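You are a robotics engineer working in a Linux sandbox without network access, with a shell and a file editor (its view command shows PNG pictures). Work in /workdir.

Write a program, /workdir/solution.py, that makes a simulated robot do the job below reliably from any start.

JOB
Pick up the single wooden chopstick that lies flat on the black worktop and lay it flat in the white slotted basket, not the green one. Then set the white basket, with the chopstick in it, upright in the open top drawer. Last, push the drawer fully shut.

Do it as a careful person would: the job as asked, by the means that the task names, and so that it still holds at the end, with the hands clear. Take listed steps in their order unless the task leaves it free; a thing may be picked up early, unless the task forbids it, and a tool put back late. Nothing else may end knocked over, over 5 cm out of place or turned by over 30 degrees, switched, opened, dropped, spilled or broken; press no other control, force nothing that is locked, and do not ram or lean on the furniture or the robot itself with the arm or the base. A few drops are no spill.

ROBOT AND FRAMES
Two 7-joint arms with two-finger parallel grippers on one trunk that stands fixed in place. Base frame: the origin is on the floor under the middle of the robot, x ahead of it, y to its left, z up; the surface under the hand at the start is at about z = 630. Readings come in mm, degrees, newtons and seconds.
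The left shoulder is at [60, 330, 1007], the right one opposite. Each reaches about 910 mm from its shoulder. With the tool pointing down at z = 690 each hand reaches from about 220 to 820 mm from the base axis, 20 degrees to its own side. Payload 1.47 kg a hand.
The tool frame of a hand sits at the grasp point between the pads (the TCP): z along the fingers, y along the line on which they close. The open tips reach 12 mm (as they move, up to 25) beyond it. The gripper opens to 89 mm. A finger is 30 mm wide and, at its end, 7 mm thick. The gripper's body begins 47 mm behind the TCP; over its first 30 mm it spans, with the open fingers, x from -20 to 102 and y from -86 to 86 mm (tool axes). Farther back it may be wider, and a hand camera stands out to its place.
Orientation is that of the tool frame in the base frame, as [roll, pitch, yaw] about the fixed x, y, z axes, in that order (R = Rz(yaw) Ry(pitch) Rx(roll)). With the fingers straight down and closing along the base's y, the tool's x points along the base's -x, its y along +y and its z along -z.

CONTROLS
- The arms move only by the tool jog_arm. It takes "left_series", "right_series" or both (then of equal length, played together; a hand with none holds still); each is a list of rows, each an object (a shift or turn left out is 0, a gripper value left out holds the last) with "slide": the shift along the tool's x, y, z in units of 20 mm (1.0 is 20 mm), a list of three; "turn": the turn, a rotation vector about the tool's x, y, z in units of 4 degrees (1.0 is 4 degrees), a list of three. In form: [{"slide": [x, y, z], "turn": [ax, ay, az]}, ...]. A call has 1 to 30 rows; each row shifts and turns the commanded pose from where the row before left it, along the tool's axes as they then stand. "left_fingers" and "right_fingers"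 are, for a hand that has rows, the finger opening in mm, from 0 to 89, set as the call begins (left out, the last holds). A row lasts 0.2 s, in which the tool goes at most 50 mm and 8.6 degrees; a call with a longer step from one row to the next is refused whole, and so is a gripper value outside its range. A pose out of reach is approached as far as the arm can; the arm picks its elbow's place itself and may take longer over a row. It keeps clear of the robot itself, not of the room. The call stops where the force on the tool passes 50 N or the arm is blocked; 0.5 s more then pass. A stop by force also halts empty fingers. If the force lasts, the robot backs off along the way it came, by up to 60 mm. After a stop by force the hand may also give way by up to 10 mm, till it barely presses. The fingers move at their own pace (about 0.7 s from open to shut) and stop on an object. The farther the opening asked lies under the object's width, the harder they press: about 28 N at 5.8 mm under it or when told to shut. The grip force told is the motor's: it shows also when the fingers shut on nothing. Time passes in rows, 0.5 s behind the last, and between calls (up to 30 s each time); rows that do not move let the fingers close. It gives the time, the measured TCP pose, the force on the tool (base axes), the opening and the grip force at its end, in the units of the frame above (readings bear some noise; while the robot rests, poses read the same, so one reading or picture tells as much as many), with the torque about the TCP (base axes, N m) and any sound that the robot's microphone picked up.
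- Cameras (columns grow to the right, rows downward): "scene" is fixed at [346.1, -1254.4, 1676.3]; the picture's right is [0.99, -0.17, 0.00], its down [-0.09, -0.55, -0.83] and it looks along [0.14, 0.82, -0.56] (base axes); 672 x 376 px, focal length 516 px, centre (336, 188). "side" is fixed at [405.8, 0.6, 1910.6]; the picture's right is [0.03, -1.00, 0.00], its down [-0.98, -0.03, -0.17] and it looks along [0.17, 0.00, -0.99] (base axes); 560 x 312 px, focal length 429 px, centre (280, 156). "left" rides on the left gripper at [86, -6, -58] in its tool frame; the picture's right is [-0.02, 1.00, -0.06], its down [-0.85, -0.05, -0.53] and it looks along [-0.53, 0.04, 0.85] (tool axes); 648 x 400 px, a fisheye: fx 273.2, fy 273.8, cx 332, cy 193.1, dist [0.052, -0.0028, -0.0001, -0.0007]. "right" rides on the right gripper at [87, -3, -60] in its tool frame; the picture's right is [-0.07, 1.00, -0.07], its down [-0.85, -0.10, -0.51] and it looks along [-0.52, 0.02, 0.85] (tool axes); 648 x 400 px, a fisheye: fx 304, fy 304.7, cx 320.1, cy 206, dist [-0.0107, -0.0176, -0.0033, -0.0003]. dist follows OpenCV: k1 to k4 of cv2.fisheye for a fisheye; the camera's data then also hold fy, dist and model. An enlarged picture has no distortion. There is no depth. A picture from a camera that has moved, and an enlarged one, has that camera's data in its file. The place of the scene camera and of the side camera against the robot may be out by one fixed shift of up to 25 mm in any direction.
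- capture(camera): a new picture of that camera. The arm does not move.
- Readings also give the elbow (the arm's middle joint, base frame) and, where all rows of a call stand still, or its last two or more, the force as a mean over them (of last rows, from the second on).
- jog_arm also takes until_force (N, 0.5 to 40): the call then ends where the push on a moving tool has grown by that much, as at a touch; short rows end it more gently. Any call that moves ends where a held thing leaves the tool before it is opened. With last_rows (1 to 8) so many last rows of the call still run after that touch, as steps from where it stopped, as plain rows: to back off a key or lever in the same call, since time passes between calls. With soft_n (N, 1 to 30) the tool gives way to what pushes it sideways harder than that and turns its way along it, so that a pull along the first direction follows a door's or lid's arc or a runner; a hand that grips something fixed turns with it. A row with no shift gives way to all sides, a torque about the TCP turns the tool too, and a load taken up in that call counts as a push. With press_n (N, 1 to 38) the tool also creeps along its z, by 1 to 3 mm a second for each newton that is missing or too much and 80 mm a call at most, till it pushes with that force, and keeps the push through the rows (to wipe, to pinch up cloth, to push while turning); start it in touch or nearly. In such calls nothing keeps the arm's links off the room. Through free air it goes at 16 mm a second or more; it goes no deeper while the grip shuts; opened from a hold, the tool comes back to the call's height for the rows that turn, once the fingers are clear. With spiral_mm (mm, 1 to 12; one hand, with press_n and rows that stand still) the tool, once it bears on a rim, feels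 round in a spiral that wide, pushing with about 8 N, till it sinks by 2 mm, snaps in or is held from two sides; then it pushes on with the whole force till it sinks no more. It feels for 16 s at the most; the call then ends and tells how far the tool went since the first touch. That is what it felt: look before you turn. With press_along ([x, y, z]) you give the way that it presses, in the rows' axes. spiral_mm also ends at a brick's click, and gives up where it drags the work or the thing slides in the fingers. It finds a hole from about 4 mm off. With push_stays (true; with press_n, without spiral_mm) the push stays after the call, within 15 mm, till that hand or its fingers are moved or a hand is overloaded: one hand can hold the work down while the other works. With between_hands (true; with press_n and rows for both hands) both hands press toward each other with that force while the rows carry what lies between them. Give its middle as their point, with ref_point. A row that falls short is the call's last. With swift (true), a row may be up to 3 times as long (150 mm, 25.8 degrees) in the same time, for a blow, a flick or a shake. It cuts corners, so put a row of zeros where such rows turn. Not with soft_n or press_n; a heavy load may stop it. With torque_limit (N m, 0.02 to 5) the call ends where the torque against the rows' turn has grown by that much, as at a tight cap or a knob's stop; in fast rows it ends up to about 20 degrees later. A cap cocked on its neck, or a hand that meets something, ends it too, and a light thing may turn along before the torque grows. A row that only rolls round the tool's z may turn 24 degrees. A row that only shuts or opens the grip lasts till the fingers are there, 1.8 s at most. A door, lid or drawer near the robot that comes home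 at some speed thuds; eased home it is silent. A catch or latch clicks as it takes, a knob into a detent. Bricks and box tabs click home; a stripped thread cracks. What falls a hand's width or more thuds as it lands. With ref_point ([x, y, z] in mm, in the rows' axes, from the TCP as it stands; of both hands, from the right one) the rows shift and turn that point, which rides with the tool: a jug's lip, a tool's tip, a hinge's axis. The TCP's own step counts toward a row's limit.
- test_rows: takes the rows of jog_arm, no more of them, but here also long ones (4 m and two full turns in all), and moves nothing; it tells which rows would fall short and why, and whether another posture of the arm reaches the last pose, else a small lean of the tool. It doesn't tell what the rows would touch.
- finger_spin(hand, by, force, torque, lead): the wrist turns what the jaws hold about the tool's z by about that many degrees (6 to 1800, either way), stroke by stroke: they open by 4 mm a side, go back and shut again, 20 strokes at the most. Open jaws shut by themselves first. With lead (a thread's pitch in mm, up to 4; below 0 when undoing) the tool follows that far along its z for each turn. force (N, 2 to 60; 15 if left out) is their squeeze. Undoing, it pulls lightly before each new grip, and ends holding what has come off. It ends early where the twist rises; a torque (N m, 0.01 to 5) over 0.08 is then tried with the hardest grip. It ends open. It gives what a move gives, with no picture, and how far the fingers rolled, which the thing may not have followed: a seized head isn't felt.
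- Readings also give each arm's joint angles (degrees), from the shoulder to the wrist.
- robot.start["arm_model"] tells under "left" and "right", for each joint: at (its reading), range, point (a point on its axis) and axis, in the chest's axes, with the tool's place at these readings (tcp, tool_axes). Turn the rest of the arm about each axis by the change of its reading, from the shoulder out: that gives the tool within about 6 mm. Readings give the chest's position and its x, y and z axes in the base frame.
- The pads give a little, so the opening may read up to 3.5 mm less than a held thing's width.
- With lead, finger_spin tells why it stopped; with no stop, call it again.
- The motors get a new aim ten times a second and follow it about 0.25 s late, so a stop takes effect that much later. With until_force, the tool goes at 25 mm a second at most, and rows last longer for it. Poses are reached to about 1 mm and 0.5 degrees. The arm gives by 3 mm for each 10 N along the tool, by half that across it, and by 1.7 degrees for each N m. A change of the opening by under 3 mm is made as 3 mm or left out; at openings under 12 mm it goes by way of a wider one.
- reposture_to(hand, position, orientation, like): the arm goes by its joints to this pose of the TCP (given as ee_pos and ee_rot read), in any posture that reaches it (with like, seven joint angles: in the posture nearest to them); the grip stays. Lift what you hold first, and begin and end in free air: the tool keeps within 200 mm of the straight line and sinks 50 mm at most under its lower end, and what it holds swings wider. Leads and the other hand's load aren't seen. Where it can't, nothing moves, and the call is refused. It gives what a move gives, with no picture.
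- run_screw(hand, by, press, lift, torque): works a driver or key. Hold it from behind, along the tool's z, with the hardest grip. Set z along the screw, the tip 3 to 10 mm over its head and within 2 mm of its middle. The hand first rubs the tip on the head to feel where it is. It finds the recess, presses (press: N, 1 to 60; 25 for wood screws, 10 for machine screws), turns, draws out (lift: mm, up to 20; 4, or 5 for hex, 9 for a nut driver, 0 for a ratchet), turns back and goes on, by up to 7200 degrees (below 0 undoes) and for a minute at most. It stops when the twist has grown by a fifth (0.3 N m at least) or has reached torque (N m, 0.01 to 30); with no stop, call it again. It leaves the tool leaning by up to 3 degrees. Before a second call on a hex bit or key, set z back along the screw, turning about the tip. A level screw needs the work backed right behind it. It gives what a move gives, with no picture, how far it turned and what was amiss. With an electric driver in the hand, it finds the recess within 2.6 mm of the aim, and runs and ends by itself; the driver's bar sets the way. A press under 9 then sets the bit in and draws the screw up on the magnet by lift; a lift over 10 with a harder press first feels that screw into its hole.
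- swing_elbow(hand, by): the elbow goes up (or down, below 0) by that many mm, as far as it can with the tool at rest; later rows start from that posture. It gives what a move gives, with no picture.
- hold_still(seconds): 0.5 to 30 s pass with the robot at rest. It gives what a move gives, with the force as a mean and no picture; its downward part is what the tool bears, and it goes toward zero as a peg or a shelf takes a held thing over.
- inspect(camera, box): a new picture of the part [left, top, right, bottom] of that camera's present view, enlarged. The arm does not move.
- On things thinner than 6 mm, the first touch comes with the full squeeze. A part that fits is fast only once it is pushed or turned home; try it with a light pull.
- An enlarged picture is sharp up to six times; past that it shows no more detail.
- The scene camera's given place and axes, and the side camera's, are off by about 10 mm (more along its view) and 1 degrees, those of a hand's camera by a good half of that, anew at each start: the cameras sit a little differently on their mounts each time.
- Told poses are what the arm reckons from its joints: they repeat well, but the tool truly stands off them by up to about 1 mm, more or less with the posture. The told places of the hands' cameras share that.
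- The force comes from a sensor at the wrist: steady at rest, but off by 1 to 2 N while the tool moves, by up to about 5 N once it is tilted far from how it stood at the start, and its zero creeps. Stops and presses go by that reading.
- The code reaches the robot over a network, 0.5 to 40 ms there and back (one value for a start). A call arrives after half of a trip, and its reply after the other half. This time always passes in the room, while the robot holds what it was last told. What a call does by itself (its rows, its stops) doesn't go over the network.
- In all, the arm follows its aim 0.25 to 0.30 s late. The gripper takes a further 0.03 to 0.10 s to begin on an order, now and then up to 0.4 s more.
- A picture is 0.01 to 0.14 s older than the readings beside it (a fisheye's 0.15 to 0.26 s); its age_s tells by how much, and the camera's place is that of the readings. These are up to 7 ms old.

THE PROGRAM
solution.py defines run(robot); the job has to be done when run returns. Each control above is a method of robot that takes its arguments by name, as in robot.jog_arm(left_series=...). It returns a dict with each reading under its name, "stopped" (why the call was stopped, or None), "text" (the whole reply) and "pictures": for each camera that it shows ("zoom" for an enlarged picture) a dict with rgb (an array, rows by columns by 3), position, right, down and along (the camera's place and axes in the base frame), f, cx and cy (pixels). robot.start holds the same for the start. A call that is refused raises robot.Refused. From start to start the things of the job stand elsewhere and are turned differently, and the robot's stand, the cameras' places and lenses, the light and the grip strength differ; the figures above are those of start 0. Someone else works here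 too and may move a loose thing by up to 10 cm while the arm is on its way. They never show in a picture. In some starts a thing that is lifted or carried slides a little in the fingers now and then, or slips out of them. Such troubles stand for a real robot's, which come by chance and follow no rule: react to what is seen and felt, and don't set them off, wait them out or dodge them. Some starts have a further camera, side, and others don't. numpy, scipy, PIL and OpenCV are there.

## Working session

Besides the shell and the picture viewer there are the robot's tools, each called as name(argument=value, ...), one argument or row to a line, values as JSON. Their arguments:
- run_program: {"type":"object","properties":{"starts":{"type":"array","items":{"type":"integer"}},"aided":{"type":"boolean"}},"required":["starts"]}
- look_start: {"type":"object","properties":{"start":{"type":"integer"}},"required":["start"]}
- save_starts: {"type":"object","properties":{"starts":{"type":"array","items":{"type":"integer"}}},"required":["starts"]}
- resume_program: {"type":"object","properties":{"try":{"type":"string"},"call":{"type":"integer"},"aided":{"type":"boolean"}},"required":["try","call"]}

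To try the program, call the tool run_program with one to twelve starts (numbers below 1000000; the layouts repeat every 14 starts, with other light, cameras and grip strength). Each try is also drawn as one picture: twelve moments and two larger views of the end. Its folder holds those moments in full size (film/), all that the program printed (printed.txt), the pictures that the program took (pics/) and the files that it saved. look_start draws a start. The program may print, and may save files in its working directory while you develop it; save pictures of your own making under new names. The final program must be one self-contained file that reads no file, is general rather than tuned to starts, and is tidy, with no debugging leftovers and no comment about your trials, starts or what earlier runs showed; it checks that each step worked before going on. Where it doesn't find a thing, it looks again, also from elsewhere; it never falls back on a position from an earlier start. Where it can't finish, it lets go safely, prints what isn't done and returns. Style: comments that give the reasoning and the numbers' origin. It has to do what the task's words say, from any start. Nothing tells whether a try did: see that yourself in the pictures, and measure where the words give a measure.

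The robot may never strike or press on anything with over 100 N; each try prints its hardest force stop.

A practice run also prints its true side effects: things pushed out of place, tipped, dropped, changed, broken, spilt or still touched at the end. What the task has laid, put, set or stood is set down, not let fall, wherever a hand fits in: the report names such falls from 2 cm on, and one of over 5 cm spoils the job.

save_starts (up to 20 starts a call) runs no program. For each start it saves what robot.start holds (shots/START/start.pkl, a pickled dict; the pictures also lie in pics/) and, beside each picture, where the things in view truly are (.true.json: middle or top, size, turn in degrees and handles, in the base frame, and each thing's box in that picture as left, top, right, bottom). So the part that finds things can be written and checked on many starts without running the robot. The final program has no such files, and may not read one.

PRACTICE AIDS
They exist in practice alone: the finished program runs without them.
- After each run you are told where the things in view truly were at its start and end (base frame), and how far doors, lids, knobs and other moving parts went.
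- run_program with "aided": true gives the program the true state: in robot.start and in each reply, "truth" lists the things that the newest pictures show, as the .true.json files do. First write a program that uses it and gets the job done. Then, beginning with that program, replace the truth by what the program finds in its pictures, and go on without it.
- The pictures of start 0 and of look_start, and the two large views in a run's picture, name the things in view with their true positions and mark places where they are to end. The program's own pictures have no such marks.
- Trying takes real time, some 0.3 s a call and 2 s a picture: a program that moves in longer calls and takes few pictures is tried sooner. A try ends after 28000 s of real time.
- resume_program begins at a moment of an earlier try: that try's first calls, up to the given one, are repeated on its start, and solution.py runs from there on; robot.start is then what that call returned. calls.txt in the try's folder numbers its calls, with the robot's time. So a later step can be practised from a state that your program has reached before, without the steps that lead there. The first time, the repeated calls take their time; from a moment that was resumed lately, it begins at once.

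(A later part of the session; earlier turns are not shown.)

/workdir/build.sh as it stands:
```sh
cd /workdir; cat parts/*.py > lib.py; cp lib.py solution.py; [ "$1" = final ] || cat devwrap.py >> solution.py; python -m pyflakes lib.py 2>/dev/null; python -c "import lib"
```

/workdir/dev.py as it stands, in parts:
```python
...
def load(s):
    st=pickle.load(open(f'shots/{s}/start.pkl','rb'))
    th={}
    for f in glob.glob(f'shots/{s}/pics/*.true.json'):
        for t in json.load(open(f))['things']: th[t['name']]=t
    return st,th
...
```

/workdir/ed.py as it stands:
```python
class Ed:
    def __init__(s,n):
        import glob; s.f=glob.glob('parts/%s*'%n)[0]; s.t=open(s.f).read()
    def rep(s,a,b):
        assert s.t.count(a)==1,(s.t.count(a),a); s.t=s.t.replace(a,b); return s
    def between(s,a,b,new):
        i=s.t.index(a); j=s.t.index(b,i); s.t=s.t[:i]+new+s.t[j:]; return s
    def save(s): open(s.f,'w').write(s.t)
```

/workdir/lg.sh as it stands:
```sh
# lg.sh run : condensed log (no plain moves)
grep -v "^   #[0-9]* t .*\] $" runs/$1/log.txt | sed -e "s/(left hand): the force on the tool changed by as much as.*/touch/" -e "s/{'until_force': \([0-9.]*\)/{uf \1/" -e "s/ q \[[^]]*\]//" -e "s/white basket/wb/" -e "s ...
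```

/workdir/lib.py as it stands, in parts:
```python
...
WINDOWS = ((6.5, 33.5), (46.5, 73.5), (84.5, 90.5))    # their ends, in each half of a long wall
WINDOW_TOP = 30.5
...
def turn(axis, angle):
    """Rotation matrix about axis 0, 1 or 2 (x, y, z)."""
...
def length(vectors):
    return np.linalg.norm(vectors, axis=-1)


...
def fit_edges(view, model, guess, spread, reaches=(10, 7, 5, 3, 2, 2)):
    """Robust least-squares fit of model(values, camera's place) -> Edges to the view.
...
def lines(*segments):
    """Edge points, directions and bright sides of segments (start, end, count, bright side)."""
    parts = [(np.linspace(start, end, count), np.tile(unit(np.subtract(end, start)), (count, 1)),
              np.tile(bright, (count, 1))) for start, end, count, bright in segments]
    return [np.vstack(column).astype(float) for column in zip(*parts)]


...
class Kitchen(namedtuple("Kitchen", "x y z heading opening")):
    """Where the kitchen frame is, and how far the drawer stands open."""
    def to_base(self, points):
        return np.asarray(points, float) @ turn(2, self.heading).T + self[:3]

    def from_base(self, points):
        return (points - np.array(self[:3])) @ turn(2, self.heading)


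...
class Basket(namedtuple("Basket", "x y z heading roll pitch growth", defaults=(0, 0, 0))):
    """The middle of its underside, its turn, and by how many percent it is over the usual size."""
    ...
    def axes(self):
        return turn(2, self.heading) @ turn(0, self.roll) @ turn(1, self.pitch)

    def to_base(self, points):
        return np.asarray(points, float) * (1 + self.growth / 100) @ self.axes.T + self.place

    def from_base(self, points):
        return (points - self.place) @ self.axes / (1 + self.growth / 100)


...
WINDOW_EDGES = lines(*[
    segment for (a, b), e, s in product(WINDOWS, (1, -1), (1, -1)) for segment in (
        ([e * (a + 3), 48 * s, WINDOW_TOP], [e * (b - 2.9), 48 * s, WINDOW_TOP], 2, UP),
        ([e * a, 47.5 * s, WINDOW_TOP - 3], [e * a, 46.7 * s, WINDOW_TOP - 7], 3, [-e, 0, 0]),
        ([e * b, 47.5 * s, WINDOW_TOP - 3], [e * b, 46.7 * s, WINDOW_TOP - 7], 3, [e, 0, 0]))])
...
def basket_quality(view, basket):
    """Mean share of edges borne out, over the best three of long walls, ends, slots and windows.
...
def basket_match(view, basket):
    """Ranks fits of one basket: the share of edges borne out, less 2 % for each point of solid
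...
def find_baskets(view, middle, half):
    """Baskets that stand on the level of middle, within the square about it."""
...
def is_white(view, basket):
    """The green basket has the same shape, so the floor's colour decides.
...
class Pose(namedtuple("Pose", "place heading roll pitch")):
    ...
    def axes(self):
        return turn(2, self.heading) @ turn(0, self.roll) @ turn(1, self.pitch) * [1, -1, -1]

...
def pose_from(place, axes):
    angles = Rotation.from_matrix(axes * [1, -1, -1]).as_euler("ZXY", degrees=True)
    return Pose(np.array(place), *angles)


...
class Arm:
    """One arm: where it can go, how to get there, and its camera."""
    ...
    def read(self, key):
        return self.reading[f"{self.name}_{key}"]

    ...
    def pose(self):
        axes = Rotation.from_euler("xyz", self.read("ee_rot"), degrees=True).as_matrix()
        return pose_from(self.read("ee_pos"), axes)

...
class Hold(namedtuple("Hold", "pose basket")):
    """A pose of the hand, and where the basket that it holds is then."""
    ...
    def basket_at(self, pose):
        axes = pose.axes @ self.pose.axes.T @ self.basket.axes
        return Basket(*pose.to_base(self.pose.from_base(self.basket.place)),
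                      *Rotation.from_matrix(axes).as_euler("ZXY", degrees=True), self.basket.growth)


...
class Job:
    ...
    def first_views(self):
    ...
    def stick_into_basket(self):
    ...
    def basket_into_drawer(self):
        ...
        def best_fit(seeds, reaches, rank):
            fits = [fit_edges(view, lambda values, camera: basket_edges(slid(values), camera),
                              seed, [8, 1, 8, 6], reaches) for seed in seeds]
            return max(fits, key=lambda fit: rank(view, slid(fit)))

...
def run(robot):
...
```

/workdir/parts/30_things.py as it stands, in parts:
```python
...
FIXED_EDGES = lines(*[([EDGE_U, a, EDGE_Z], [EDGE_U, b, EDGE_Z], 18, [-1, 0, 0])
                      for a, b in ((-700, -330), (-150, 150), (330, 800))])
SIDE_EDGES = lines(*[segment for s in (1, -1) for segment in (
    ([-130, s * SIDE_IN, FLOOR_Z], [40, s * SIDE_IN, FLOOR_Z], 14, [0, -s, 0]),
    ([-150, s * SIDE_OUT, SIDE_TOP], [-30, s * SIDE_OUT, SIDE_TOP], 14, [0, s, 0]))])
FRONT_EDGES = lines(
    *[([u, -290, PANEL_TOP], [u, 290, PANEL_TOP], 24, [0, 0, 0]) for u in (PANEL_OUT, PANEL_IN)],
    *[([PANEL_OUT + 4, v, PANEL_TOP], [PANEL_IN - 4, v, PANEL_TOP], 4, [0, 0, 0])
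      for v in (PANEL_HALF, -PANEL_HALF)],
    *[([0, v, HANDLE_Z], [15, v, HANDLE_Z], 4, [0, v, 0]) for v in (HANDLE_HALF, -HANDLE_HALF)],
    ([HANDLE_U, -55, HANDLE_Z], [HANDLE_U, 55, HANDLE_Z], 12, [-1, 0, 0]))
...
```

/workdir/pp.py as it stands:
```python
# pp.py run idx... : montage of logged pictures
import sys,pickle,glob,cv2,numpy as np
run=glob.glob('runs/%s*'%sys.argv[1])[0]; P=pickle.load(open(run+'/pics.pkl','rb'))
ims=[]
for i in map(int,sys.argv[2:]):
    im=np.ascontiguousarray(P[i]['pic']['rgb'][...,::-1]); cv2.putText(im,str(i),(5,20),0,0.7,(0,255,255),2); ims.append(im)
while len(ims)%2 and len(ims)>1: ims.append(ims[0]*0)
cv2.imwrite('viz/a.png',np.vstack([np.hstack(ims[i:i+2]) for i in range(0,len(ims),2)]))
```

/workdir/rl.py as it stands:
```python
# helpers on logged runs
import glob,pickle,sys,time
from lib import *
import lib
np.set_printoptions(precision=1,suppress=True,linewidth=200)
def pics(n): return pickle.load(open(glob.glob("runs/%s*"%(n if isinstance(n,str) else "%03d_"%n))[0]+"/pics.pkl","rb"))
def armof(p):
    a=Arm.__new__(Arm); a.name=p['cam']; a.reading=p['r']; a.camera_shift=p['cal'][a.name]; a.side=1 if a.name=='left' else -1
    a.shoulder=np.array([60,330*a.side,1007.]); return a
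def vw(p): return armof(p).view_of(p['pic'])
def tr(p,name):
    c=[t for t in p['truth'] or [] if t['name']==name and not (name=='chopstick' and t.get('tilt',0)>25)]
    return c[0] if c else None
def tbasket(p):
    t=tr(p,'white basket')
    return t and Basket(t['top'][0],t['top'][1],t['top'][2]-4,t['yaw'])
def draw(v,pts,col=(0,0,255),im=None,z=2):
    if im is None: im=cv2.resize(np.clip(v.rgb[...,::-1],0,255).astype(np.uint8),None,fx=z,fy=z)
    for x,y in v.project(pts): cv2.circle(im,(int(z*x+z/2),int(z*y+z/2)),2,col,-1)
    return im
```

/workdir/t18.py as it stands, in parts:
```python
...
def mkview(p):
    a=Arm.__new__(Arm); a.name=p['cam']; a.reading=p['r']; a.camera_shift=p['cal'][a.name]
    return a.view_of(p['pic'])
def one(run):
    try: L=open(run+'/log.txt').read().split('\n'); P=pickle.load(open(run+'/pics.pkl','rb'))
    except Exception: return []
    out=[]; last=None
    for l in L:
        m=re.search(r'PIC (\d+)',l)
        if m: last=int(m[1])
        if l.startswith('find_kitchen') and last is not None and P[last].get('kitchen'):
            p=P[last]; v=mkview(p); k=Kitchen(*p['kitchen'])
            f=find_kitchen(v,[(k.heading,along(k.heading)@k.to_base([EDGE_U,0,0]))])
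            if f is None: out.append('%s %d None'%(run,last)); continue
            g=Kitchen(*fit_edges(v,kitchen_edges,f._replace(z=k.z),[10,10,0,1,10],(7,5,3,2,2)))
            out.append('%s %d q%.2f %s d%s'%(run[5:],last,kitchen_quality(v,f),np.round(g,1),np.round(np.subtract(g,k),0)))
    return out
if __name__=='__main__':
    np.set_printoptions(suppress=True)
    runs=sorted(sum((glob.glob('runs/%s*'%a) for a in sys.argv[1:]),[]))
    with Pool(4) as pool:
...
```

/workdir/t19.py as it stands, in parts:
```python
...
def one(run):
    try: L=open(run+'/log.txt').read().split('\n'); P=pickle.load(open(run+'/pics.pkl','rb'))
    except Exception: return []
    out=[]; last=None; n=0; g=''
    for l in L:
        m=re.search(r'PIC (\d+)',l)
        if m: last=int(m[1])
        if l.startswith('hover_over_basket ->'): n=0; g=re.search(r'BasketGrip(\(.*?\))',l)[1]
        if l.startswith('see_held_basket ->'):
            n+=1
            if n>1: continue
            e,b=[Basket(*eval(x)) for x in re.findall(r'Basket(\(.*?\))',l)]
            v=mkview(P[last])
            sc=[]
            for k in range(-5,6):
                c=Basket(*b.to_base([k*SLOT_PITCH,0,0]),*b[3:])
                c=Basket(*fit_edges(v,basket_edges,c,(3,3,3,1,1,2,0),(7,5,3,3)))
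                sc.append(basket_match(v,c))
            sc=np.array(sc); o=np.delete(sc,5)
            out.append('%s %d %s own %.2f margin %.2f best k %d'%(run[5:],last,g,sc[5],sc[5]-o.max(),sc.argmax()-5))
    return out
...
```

View /workdir/runs/030_start109/film.png

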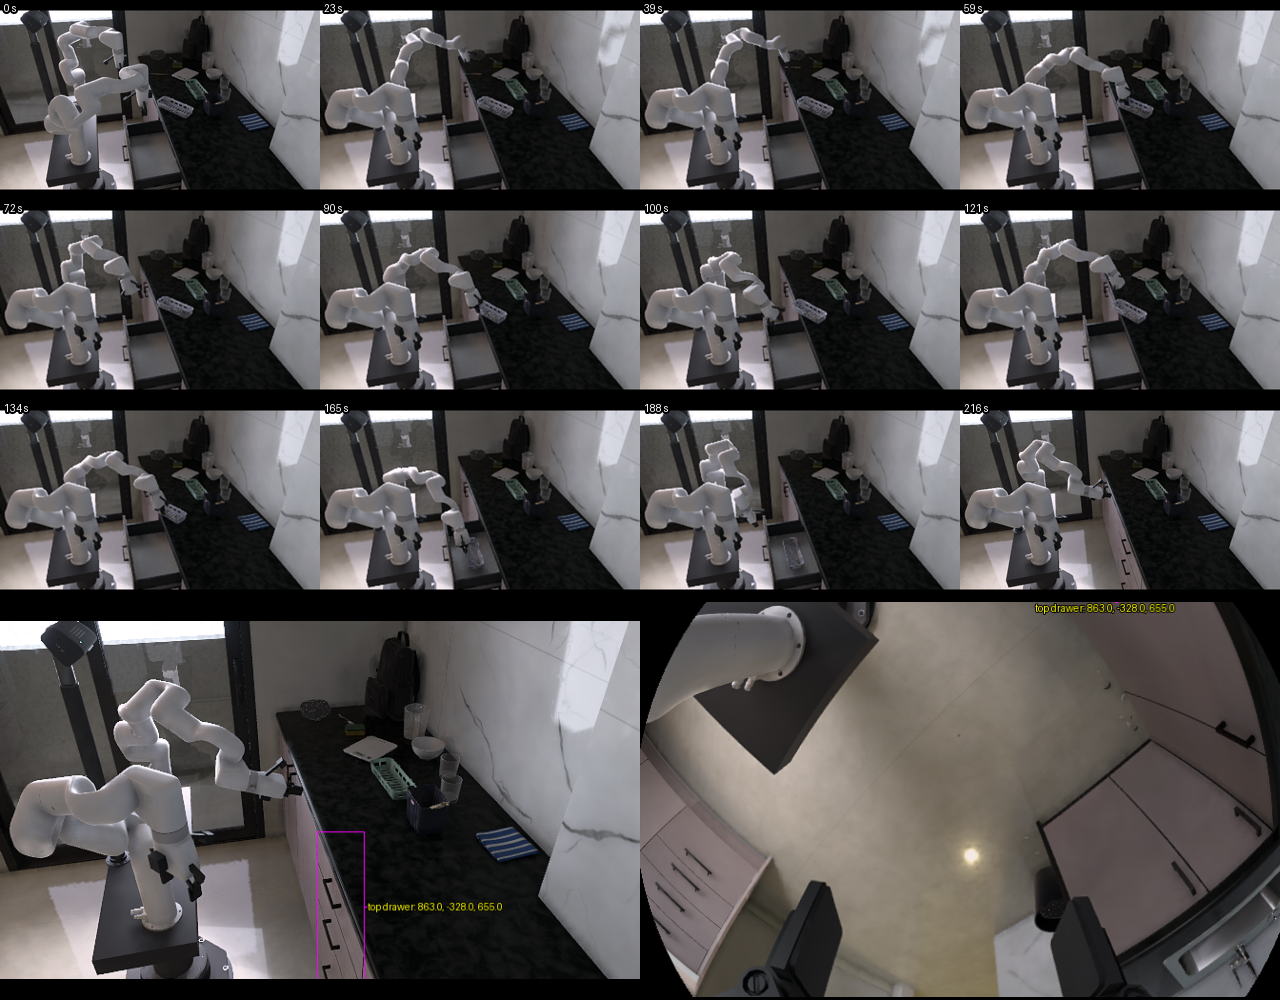

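```bash
cd /workdir && for s in 104 109 102 103; do echo == $s; sh lg.sh 030_start$s 200 | grep -B1 "see_held_basket" | grep -v "^--"; done; python pp.py 030_start104 8 9 10 11
```

```text
== 104
   #49 PIC 8 tilt ()
see_held_basket ->  exp B(790.7,22.5,876.9,176.6,,0.20) got B(791.0,24.8,876.8,176.5,-0.00,-0.49,0.20) q 0.80
   #54 PIC 9 tilt ()
see_held_basket ->  exp B(514.7,-172.7,877.5,92.4,0.07,0.01,0.20) got B(515.1,-193.7,877.4,92.3,0.07,-0.22,0.20) q 0.54
   #59 PIC 10 tilt ()
see_held_basket ->  exp B(514.1,-173.0,657.6,92.3,-0.03,-0.22,0.20) got B(512.2,-148.2,648.7,91.3,0.02,-6.9,0.20) q 0.82
== 109
   #46 PIC 8 tilt ()
see_held_basket ->  exp B(748.8,-92.9,870.5,127.9,,0.03) got B(748.2,-93.3,870.7,127.9,-0.00,-0.30,0.03) q 0.81
   #79 PIC 16 tilt ()
see_held_basket ->  exp B(690.7,-131.3,870.7,122.3,0.09,-0.01,-0.08) got B(689.3,-132.1,869.6,122.4,0.09,-0.66,-0.08) q 0.80
   #83 PIC 17 tilt ()
see_held_basket ->  exp B(532.3,-301.4,871.9,89.7,0.14,0.14,-0.08) got B(534.2,-301.5,858.4,89.6,0.14,0.47,-0.08) q 0.79
   #88 PIC 18 tilt ()
see_held_basket ->  exp B(531.9,-300.0,651.4,89.2,0.20,-0.03,-0.08) got B(531.8,-299.8,651.3,89.2,0.20,-0.30,-0.08) q 0.80
== 102
   #56 PIC 9 tilt ()
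see_held_basket ->  exp B(677.9,389.0,871.4,105.7,,0.83) got B(677.0,388.5,870.2,105.9,-0.00,-1.18,0.83) q 0.73
   #60 PIC 10 tilt ()
see_held_basket ->  exp B(655.6,116.2,868.9,129.2,-0.10,-0.28,0.83) got B(655.3,115.2,870.1,129.0,-0.10,0.76,0.83) q 0.76
   #65 PIC 11 tilt ()
see_held_basket ->  exp B(656.6,115.4,651.2,129.5,0.00,0.36,0.83) got B(657.6,116.2,643.4,129.6,0.00,0.17,0.83) q 0.67
== 103
   #45 PIC 8 tilt ()
see_held_basket ->  exp B(518.1,543.5,875.7,115.8,0.00,0.10,0.08) got B(519.3,545.5,876.2,115.8,0.00,0.09,0.08) q 0.54
   #50 PIC 9 tilt ()
see_held_basket ->  exp B(554.1,147.7,876.1,134.2,-0.30,0.09,0.08) got B(553.4,146.8,873.0,134.2,-0.30,0.20,0.08) q 0.55
   #55 PIC 10 tilt ()
see_held_basket ->  exp B(554.6,146.4,656.2,134.2,0.10,-0.00,0.08) got B(555.0,147.0,656.1,134.2,0.10,0.06,0.08) q 0.69
```

View /workdir/viz/a.png

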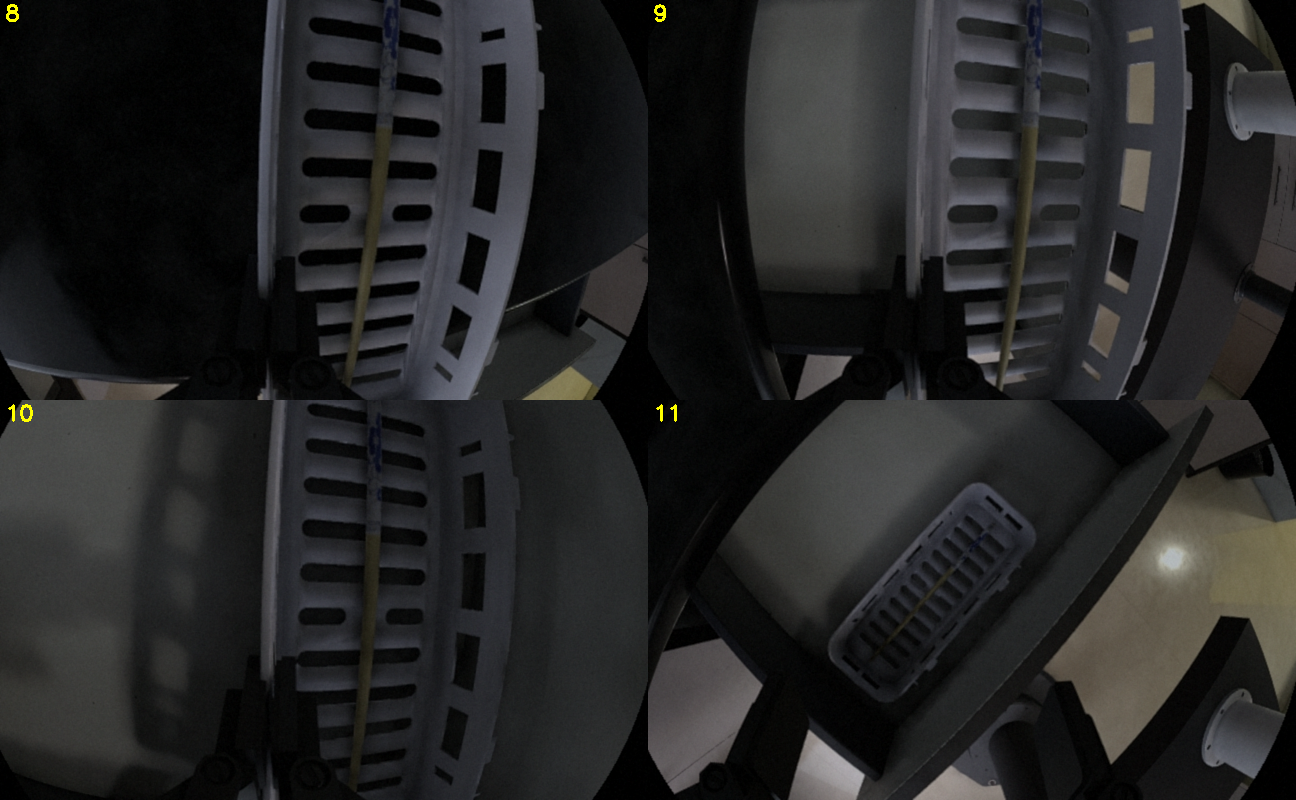

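```bash
cd /workdir && cat > t20.py <<'EOF'
# held-basket fits: all candidate solutions, with / without edge polarity
import sys,glob,pickle,re,numpy as np
from multiprocessing import Pool
import lib
from lib import *
from t18 import mkview
_be=lib.basket_edges
def free(values,camera):
    e=_be(values,camera); b=e.bright.copy(); b[-len(WINDOW_EDGES[0]):]=0
    return e._replace(bright=b)
def allfree(values,camera):
    e=_be(values,camera); return e._replace(bright=0*e.bright)
def one(run):
    try: L=open(run+'/log.txt').read().split('\n'); P=pickle.load(open(run+'/pics.pkl','rb'))
    except Exception: return []
    out=[]; last=None; n=0; g=''
    for l in L:
        m=re.search(r'PIC (\d+)',l)
        if m: last=int(m[1])
        if l.startswith('hover_over_basket ->'): n=0; g=re.search(r'BasketGrip\((\d+)',l)[1]
        if l.startswith('see_held_basket ->'):
            n+=1
            e,b=[Basket(*eval(x)) for x in re.findall(r'Basket(\(.*?\))',l)]
            q=float(l.split()[-1])
            if q>0.7 and length(b.place-e.place)<6: continue
            p=P[last]; v=mkview(p); a=Arm.__new__(Arm); a.name=p['cam']; a.reading=p['r']; pose=a.pose; hold=Hold(pose,e)
            slid=lambda x: hold.basket_at(pose_from(pose.to_base(x[:3]),pose.axes@turn(1,x[3])))
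            s='%s %d g%s'%(run[5:].replace('start',''),n,g)
            for f in (_be,free,allfree):
                lib.basket_edges=f
                fits=[fit_edges(v,lambda x,c:f(slid(x),c),seed,[8,1,8,6],(24,16,10,7,5,3,3)) for seed in product((0,-10,10),[0],(0,10),(0,-8,8))]
                r=sorted([(basket_quality(v,slid(x)),*e.from_base(slid(x).place)[[0,2]],x[3]) for x in fits],reverse=True)
                alt=[x for x in r if np.hypot(x[1]-r[0][1],x[2]-r[0][2])>5][:1]
                s+=' | '+' '.join('%.2f(%d,%d,%d)'%x for x in r[:1]+alt)
            out.append(s)
    return out
if __name__=='__main__':
    runs=sorted(sum((glob.glob('runs/%s*'%a) for a in sys.argv[1:]),[]))
    with Pool(4) as pool:
        for o in pool.imap(one,runs):
            for l in o: print(l)
EOF
python t20.py 030 026 025 024 022
```

```text
022_12 2 g90 | 0.68(0,0,0) 0.53(-20,0,0) | 0.67(0,0,0) 0.61(-20,0,0) | 0.78(0,-1,0) 0.63(-20,0,0)
022_12 3 g90 | 0.69(0,1,0) 0.47(-20,2,0) | 0.69(0,1,0) 0.47(-20,2,0) | 0.81(0,0,0) 0.57(-11,-1,0)
022_14 2 g90 | 0.60(0,0,0) 0.45(-20,0,0) | 0.59(0,0,0) 0.47(-20,0,0) | 0.69(0,0,0) 0.56(-20,0,0)
022_14 3 g90 | 0.61(0,0,0) 0.47(20,0,0) | 0.63(0,0,0) 0.47(20,0,0) | 0.68(0,0,0) 0.50(-20,0,0)
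022_15 3 g270 | 0.63(0,0,0) 0.48(-20,0,0) | 0.63(0,0,0) 0.48(-20,0,0) | 0.62(0,0,0) 0.52(12,-1,0)
022_16 2 g270 | 0.67(0,0,0) 0.55(20,0,0) | 0.67(0,0,0) 0.53(20,0,0) | 0.72(0,0,0) 0.56(12,-1,0)
022_16 3 g270 | 0.65(0,0,0) 0.46(20,0,0) | 0.65(0,0,0) 0.47(11,0,0) | 0.64(0,0,0) 0.60(11,-1,0)
022_19 1 g270 | 0.60(0,0,0) 0.59(-20,0,0) | 0.77(0,0,0) 0.65(-20,0,0) | 0.77(0,0,0) 0.66(-20,0,0)
022_19 2 g270 | 0.58(0,-1,0) 0.52(-20,0,0) | 0.79(0,0,0) 0.58(-20,0,0) | 0.77(0,0,0) 0.59(-20,0,0)
022_26 2 g90 | 0.69(0,0,0) 0.49(4,-2,0) | 0.68(0,0,0) 0.56(-13,0,0) | 0.79(0,0,0) 0.58(-13,0,0)
024_12 2 g90 | 0.66(0,0,0) 0.54(-20,0,0) | 0.65(0,0,0) 0.54(-20,0,0) | 0.78(0,-1,0) 0.58(-20,0,0)
024_12 3 g90 | 0.66(0,1,0) 0.53(-20,1,0) | 0.66(1,0,0) 0.53(-20,1,0) | 0.68(0,1,0) 0.55(-20,1,0)
024_20 2 g270 | 0.53(0,0,0) 0.52(19,0,0) | 0.74(0,0,0) 0.59(19,0,0) | 0.77(0,0,0) 0.60(-21,0,0)
024_21 2 g180 | 0.39(0,0,0) 0.37(1,-4,12) | 0.57(0,0,0) 0.36(4,-18,3) | 0.70(0,0,1) 0.45(4,-20,1)
024_22 2 g90 | 0.69(0,0,0) 0.50(-20,0,0) | 0.69(0,0,0) 0.50(-20,0,0) | 0.75(0,0,0) 0.60(-11,-1,0)
024_22 3 g90 | 0.75(0,0,0) 0.47(-20,0,0) | 0.67(0,0,0) 0.58(5,-2,0) | 0.67(0,0,0) 0.52(-12,-1,0)
024_23 2 g270 | 0.62(0,-1,0) 0.60(-20,0,0) | 0.72(0,0,0) 0.60(-20,0,0) | 0.72(0,-1,0) 0.61(-20,0,0)
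024_24 2 g0 | 0.48(-1,-1,-1) 0.41(-3,-11,8) | 0.63(0,0,0) 0.40(-3,-10,9) | 0.68(0,0,1) 0.46(-3,-12,8)
024_24 3 g0 | 0.73(0,-8,0) 0.43(-2,-3,11) | 0.73(0,-8,0) 0.44(0,-2,11) | 0.68(0,-7,0) 0.29(0,4,17)
024_27 2 g90 | 0.69(0,0,0) 0.53(-12,0,0) | 0.68(0,0,0) 0.61(-12,-1,0) | 0.76(0,0,0) 0.69(-20,0,0)
024_27 3 g90 | 0.68(0,0,0) 0.51(-19,0,0) | 0.67(0,0,0) 0.50(-19,0,0) | 0.65(0,0,0) 0.54(-19,-1,0)
024_29 2 g270 | 0.70(0,-6,0) 0.55(-20,-6,0) | 0.70(0,-6,0) 0.59(-20,-6,0) | 0.78(0,-6,0) 0.64(19,-6,0)
024_40 2 g90 | 0.68(0,0,0) 0.55(-21,0,0) | 0.67(0,0,0) 0.58(-12,-1,0) | 0.74(0,0,0) 0.61(-20,0,0)
025_28 1 g90 | 0.78(0,-17,0) 0.64(-21,-17,0) | 0.78(0,-17,0) 0.64(-21,-17,0) | 0.80(0,-17,0) 0.64(-20,-17,0)
025_28 2 g90 | 0.70(0,0,0) 0.55(-20,0,0) | 0.70(0,0,0) 0.57(-20,0,0) | 0.78(0,0,0) 0.68(-20,0,0)
025_28 3 g90 | 0.68(5,-11,-7) 0.46(-15,-14,-7) | 0.68(5,-11,-7) 0.47(24,-8,-8) | 0.75(5,-11,-7) 0.56(-22,-15,-6)
025_35 1 g180 | 0.64(0,1,0) 0.40(3,-19,18) | 0.67(0,1,0) 0.37(3,-8,-9) | 0.65(0,1,0) 0.39(3,-7,-9)
025_35 2 g180 | 0.50(0,-5,0) 0.46(0,0,10) | 0.53(0,-5,0) 0.37(1,-11,13) | 0.62(0,-1,6) 0.55(1,-6,1)
025_35 3 g180 | 0.61(1,-8,0) 0.53(1,5,16) | 0.62(1,-8,0) 0.52(1,5,17) | 0.67(0,-3,6) 0.62(1,-9,0)
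025_36 2 g90 | 0.69(0,0,0) 0.50(-12,0,0) | 0.66(0,0,0) 0.56(-12,0,0) | 0.79(0,0,0) 0.60(-12,0,0)
025_36 3 g90 | 0.56(0,-2,0) 0.52(6,-7,0) | 0.56(0,-2,0) 0.42(-19,-2,0) | 0.61(0,-3,0) 0.55(-11,-4,0)
026_30 2 g270 | 0.68(0,-14,0) 0.49(-21,-15,0) | 0.68(0,-14,0) 0.50(12,-15,0) | 0.77(0,-14,0) 0.61(20,-14,0)
026_30 3 g270 | 0.63(0,0,0) 0.44(20,0,0) | 0.63(0,0,0) 0.44(20,0,0) | 0.63(0,0,0) 0.53(12,-2,0)
026_36 2 g90 | 0.67(0,-4,0) 0.49(-19,-5,0) | 0.66(0,-4,0) 0.56(-11,-5,0) | 0.79(0,-4,0) 0.65(-19,-5,0)
026_36 3 g90 | 0.67(0,0,0) 0.50(-19,0,-1) | 0.65(0,0,-1) 0.50(-19,0,-1) | 0.70(0,0,0) 0.56(-20,0,-1)
026_37 2 g270 | 0.66(0,0,0) 0.62(-20,0,0) | 0.76(0,0,0) 0.63(-20,0,0) | 0.75(0,-1,1) 0.57(-20,0,0)
030_101 2 g90 | 0.72(0,0,0) 0.49(-20,0,0) | 0.72(0,0,0) 0.57(-11,-1,0) | 0.73(0,-1,0) 0.58(-11,-2,0)
030_101 3 g90 | 0.67(0,0,0) 0.51(-19,0,0) | 0.67(0,0,0) 0.49(-19,1,0) | 0.70(0,0,0) 0.59(14,0,-1)
030_102 3 g90 | 0.67(0,-7,0) 0.46(-20,-7,0) | 0.67(0,-7,0) 0.47(-20,-7,0) | 0.68(0,-7,0) 0.58(-12,-8,0)
030_103 1 g270 | 0.52(-18,0,0) 0.52(1,0,0) | 0.64(1,0,0) 0.56(-18,0,0) | 0.66(1,0,1) 0.44(-8,-3,-3)
030_103 2 g270 | 0.55(0,-3,0) 0.51(-20,-3,0) | 0.68(0,-3,1) 0.53(20,-3,0) | 0.67(0,-3,1) 0.52(7,-6,1)
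030_103 3 g270 | 0.69(0,0,0) 0.50(20,0,0) | 0.69(0,0,0) 0.49(-20,0,0) | 0.70(0,0,0) 0.55(13,0,0)
030_104 2 g270 | 0.54(-20,0,0) 0.54(0,0,0) | 0.78(0,0,0) 0.61(-20,0,0) | 0.82(0,0,0) 0.61(-20,0,0)
030_104 3 g270 | 0.80(24,-8,-6) 0.75(-15,-13,-6) | 0.82(24,-8,-6) 0.74(-15,-13,-6) | 0.82(24,-8,-6) 0.75(-15,-13,-6)
030_105 2 g180 | 0.41(0,-1,0) 0.36(-1,3,3) | 0.58(0,0,0) 0.36(3,-16,5) | 0.74(0,0,0) 0.42(3,-16,6)
030_106 3 g90 | 0.71(0,-4,0) 0.47(20,-4,0) | 0.71(0,-4,0) 0.49(20,-4,0) | 0.72(0,-5,0) 0.56(15,-8,0)
030_107 2 g270 | 0.53(0,0,0) 0.46(21,-1,0) | 0.68(0,0,0) 0.51(-20,0,0) | 0.72(0,-1,1) 0.56(-20,0,1)
030_108 2 g0 | 0.51(0,0,0) 0.40(-3,-18,4) | 0.70(0,0,0) 0.41(-3,-18,4) | 0.73(0,0,0) 0.43(-3,-13,7)
030_108 3 g0 | 0.68(0,0,0) 0.50(0,-5,-8) | 0.68(0,0,0) 0.46(-1,10,14) | 0.65(0,0,0) 0.44(2,-9,-6)
030_109 2 g90 | 0.79(0,-13,0) 0.57(20,-13,0) | 0.79(0,-13,0) 0.59(20,-13,0) | 0.79(0,-13,0) 0.60(12,-13,0)
030_110 1 g90 | 0.66(0,0,0) 0.53(-19,0,0) | 0.65(0,0,0) 0.50(-20,0,0) | 0.64(0,0,1) 0.55(-20,1,1)
030_110 2 g90 | 0.68(0,-4,0) 0.52(-19,-4,-1) | 0.64(1,-4,-2) 0.50(-19,-4,-1) | 0.72(1,-4,-1) 0.54(-19,-4,-1)
030_110 3 g90 | 0.65(1,-5,-3) 0.55(-18,-5,-3) | 0.64(1,-5,-3) 0.54(-18,-6,-3) | 0.67(1,-5,-3) 0.58(-18,-6,-3)
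030_111 3 g90 | 0.68(0,0,0) 0.55(-20,1,0) | 0.68(0,0,0) 0.59(-20,1,0) | 0.73(0,0,0) 0.59(-11,-1,0)
```

```bash
cd /workdir && cat t14.py | head -50
```

```text
from rl import *
from multiprocessing import Pool
cv2.setNumThreads(1)
def job(run):
    out=[]; rng=np.random.default_rng(1)
    try: P=pickle.load(open(run+'/pics.pkl','rb'))
    except Exception: return out
    for i,p in enumerate(P):
        if 'cal' not in p or not p.get('truth'): continue
        t=tbasket(p)
        if not t or t.z>865 or 640<t.z<800: continue
        v=vw(p); d=length(v.place-t.place); f=fit_basket(v,t); q=basket_quality(v,f)
        if q<0.5 or d<130: continue
        e=[length((f.place-t.place)[:2])]
        for k in range(3):
            s=t._replace(x=t.x+rng.normal()*4,y=t.y+rng.normal()*4); s=Basket(*s.to_base([rng.uniform(-80,80),0,rng.normal()*3]),t.heading+rng.normal()*2)
            e.append(length((fit_basket(v,s).place-t.place)[:2]))
        w=find_white_basket(v,t.place+[40,-50,0],300)
        e.append(length((w.place-t.place)[:2]) if w else -1)
        out.append((run[5:],i,int(d),round(q,2),np.round(e)))
    return out
if __name__=='__main__':
    R=sum(Pool(2).map(job,sorted(sum((glob.glob('runs/%s*'%a) for a in sys.argv[1:]),[]))),[])
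    print(len(R))
    for r in R:
        if r[4].max()>9 or r[4].min()<0: print(r)
```

```bash
cd /workdir && cat > t21.py <<'EOF'
# qualities of true baskets and of the best false fit in survey / drawer views
from rl import *
import lib
from multiprocessing import Pool
cv2.setNumThreads(1)
lib.BASKET_FOUND=0
def job(run):
    try: P=pickle.load(open(run+'/pics.pkl','rb'))
    except Exception: return None
    p=P[0]; v=vw(p); k=Kitchen(*p['kitchen'])
    fs=lib.find_baskets(v,k.to_base([150,480,0]),480)
    r=sorted([(round(basket_quality(v,f),2),'W' if is_white(v,f) else 'g',int(f.x),int(f.y)) for f in fs],reverse=True)
    keep=[]
    for x in r:
        if all(np.hypot(x[2]-y[2],x[3]-y[3])>110 for y in keep): keep.append(x)
    return run[5:]+' '+' '.join('%.2f%s'%x[:2] for x in keep)
if __name__=='__main__':
    for r in Pool(4).map(job,sorted(sum((glob.glob('runs/%s*'%a) for a in sys.argv[1:]),[]))): print(r)
EOF
python t21.py 030 024 > a_before.txt
cat > e34.py <<'EOF'
from ed import Ed
Ed('30').between('WINDOW_EDGES = lines','FLOOR_BARS =','''# What shows through a window may be lighter or darker than the wall.
WINDOW_EDGES = lines(*[
    segment for (a, b), e, s in product(WINDOWS, (1, -1), (1, -1)) for segment in (
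        ([e * (a + 3), 48 * s, WINDOW_TOP], [e * (b - 2.9), 48 * s, WINDOW_TOP], 2, EITHER),
        ([e * a, 47.5 * s, WINDOW_TOP - 3], [e * a, 46.7 * s, WINDOW_TOP - 7], 3, EITHER),
        ([e * b, 47.5 * s, WINDOW_TOP - 3], [e * b, 46.7 * s, WINDOW_TOP - 7], 3, EITHER))])
''').rep('24, [0, 0, 0]) for u','24, EITHER) for u').rep('4, [0, 0, 0])\n','4, EITHER)\n').save()
Ed('20').rep('''# Points on a thing's edges, the edges' directions, the side that is brighter (0 if either may
# be), and whether the thing itself leaves each in sight.
Edges = namedtuple("Edges", "points tangents bright shown")
''','''# Points on a thing's edges, the edges' directions, the side that is brighter (or EITHER), and
# whether the thing itself leaves each in sight.
Edges = namedtuple("Edges", "points tangents bright shown")
EITHER = (0, 0, 0)
''').save()
Ed('60').rep('''            return max(fits, key=lambda fit: rank(view, slid(fit)))

        rough = best_fit(product((0, -10, 10), [0], (0, 10), (0, -8, 8)), (24, 16, 10, 7, 5, 3, 3),
                         basket_quality)
''','''            return max(fits, key=rank)

        # The slots repeat, so a fit that lies one of them along has to be 0.1 better to win.
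        rough = best_fit(product((0, -10, 10), [0], (0, 10), (0, -8, 8)), (24, 16, 10, 7, 5, 3, 3),
                         lambda fit: basket_quality(view, slid(fit)) - abs(fit[0]) / 200)
''').rep('''best_fit(seeds, (7, 5, 3, 3), basket_match))''','''best_fit(seeds, (7, 5, 3, 3), lambda fit: basket_match(view, slid(fit))))''').save()
EOF
python e34.py; sh build.sh; python t21.py 030 024 > a_after.txt; paste a_before.txt a_after.txt | awk -F'\t' '{printf "%-45s %s\n",$1,$2}'; time python t14.py 024 022 026; python t19.py 030 028 | awk '{print $1,$7,$10}' | tr '\n' ';'
```

```text
024_start12 0.84W 0.76g 0.40W 0.29g           024_start12 0.84W 0.76g 0.43W 0.30g
024_start20 0.88W 0.82g 0.55W 0.25g 0.17g     024_start20 0.88W 0.82g 0.59W 0.23W
024_start21 0.88W 0.87g 0.46g 0.35W           024_start21 0.87g 0.86W 0.39W 0.20g
024_start22 0.86g 0.81W 0.27g                 024_start22 0.86g 0.81W 0.34g 0.33g
024_start23 0.87g 0.87W 0.47g 0.42g           024_start23 0.87g 0.86W 0.39g
024_start24 0.87W 0.81g 0.33g 0.27W           024_start24 0.88W 0.81g 0.33g 0.30W
024_start25 0.87W 0.79g 0.21g                 024_start25 0.87W 0.79g 0.22g
024_start27 0.86g 0.83W 0.43W 0.24g           024_start27 0.86g 0.80W 0.45W 0.26W
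024_start29 0.88g 0.85W 0.41W 0.40g           024_start29 0.88g 0.85W 0.46W 0.30g
024_start40 0.88W 0.85g 0.42W 0.36g           024_start40 0.88W 0.85g 0.47W 0.42g 0.39g
030_start100 0.90W 0.74g 0.19g                030_start100 0.88W 0.74g 0.18g
030_start101 0.85W 0.80g 0.43W 0.22g          030_start101 0.83W 0.80g 0.47W 0.26g
030_start102 0.88W 0.78g 0.56W 0.30W 0.20W    030_start102 0.88W 0.78g 0.57W 0.26g 0.19W
030_start103 0.88g 0.85W 0.31W 0.29W          030_start103 0.88g 0.84W 0.30W
030_start104 0.87W 0.80g 0.44W 0.28W          030_start104 0.87W 0.80g 0.46W 0.26W
030_start105 0.88W 0.82g 0.33g 0.18W          030_start105 0.88W 0.82g 0.34g 0.16W
030_start106 0.88g 0.84W 0.48g 0.45g 0.30g    030_start106 0.88g 0.83W 0.53g 0.32g
030_start107 0.86g 0.84W 0.27g                030_start107 0.86g 0.81W 0.13W
030_start108 0.88W 0.81g 0.49W 0.43W 0.28g    030_start108 0.88W 0.81g 0.56W 0.45W 0.31g
030_start109 0.87W 0.86g 0.24g                030_start109 0.86g 0.86W 0.20W
030_start110 0.85W 0.80g 0.42W 0.30g          030_start110 0.83W 0.80g 0.41W 0.32g
030_start111 0.88W 0.81g 0.40g 0.23W          030_start111 0.85W 0.81g 0.41g 0.25g
183
('022_start12', 3, 334, np.float64(0.71), array([ 6.,  4.,  8., 10., -1.]))
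('022_start12', 5, 390, np.float64(0.67), array([ 8.,  9., 15.,  6., -1.]))
('022_start12', 7, 370, np.float64(0.7), array([ 6.,  2.,  3., 10., -1.]))
('022_start12', 15, 275, np.float64(0.72), array([ 1., 85.,  2.,  2.,  1.]))
('022_start14', 4, 170, np.float64(0.82), array([ 1.,  1.,  1.,  1., -1.]))
('022_start15', 6, 526, np.float64(0.65), array([ 5.,  4.,  7., 10., -1.]))
('022_start16', 8, 586, np.float64(0.65), array([ 7.,  7.,  7.,  9., -1.]))
('022_start19', 7, 202, np.float64(0.83), array([ 0.,  1.,  2.,  1., -1.]))
('022_start26', 2, 359, np.float64(0.77), array([ 0., 32.,  1.,  4.,  0.]))
('022_start26', 3, 354, np.float64(0.6), array([ 1., 67.,  1.,  5., -1.]))
('024_start12', 2, 333, np.float64(0.8), array([ 6.,  4.,  5., 10.,  6.]))
('024_start12', 3, 328, np.float64(0.79), array([ 6.,  4.,  8., 11.,  6.]))
('024_start20', 3, 197, np.float64(0.79), array([ 0., 69.,  1.,  0.,  0.]))
('024_start21', 6, 604, np.float64(0.67), array([ 6., 10., 12.,  4.,  6.]))
('024_start22', 0, 479, np.float64(0.81), array([ 7., 10.,  7.,  8.,  7.]))
('024_start22', 1, 328, np.float64(0.67), array([ 8., 10.,  6.,  8.,  8.]))
('024_start22', 2, 328, np.float64(0.68), array([ 8.,  4.,  7., 11.,  8.]))
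('024_start23', 2, 359, np.float64(0.78), array([  2., 141.,   3.,   2.,   2.]))
('024_start23', 6, 558, np.float64(0.83), array([ 2.,  2.,  4.,  3., 40.]))
('024_start27', 6, 612, np.float64(0.66), array([ 1.,  1.,  4.,  3., -1.]))
('024_start29', 9, 159, np.float64(0.68), array([ 0.,  0., 30.,  0., -1.]))
('024_start40', 2, 345, np.float64(0.68), array([ 1.,  9.,  1.,  3., -1.]))
('024_start40', 3, 342, np.float64(0.74), array([ 1.,  3.,  1.,  5., -1.]))
('026_start30', 1, 430, np.float64(0.62), array([ 5.,  9.,  5.,  5., -1.]))
('026_start30', 5, 591, np.float64(0.57), array([ 9.,  5.,  4., 12., -1.]))
('026_start30', 8, 150, np.float64(0.69), array([  1.,   1., 108.,   0.,  -1.]))
('026_start32', 0, 485, np.float64(0.85), array([24., 26., 23., 24., 24.]))
('026_start32', 5, 342, np.float64(0.76), array([ 2.,  1.,  4.,  7., -1.]))
('026_start37', 7, 554, np.float64(0.79), array([ 8., 13., 10.,  7.,  8.]))
028_start17 0.32 0;028_start17 0.24 0;028_start22 -0.31 -2;028_start22 0.24 0;028_start22 0.19 0;028_start25 0.13 0;030_start100 0.21 0;030_start101 0.17 0;030_start102 0.19 0;030_start103 0.19 0;030_start104 0.21 0;030_start105 0.27 0;030_start106 0.26 0;030_start107 0.08 0;030_start108 0.30 0;030_start109 0.23 0;030_start109 0.24 0;030_start110 0.16 0;030_start111 0.18 0;
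real	1m56.987s
user	3m45.877s
sys	0m0.690s
```

```bash
cd /workdir && cat > e35.py <<'EOF'
from ed import Ed
Ed('30').rep("other light things to under 0.5.","other light things to under 0.6.").rep('''groups=(FIXED_EDGES, SIDE_EDGES, FRONT_EDGES)):
''','''groups=(FIXED_EDGES, SIDE_EDGES, FRONT_EDGES)):
    """The edges of the worktop, of the drawer's side walls, and of its front with the handle."""
''').save()
Ed('50').rep('''Choice = namedtuple(''','''# Costs only rank the options: about 1 for each thing that makes a pose a little less safe (15
# degrees of lean, 50 off the middle), and infinite for what cannot be done.
Choice = namedtuple(''').save()
Ed('60').rep('''    def first_views(self):
''','''    def first_views(self):
        """The pictures given at the start, then new ones in other directions as they are needed."""
''').rep('''    def stick_into_basket(self):
''','''    def stick_into_basket(self):
        """The first step; it ends with a look at the result."""
''').rep('''    def basket_into_drawer(self):
''','''    def basket_into_drawer(self):
        """The second step; it ends with a look at the result."""
''').rep('''class Job:
''','''class Job:
    """The three steps, and what is known of the things so far."""

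''').rep('''def run(robot):
''','''def run(robot):
    """Does the job, taking it up again after each mishap for as long as that may help."""
''').rep('''            if gap < 4:
                break
''','''            if gap < 4:    # the kitchen's place is known to about 3
                break
''').save()
EOF
python e35.py; sh build.sh; awk 'length>100{print FILENAME": "FNR": "length": "$0}' parts/*.py; python chk.py
```

```text
no doc __init__
no doc project
no doc __init__
no doc score
no doc jog
no doc look
no doc __init__
no doc plan_stick
[] 0 'n(STEPS[job.steps_done:])}.")\n'
't)\n\n\n# ' 'st\n\n\n# ' 'ne\n\n\n# ' 'e)\n\n\n# ' ' 5\n\n\n# ' '0)\n\n\n# ' 's)\n\n\n# ' 
```

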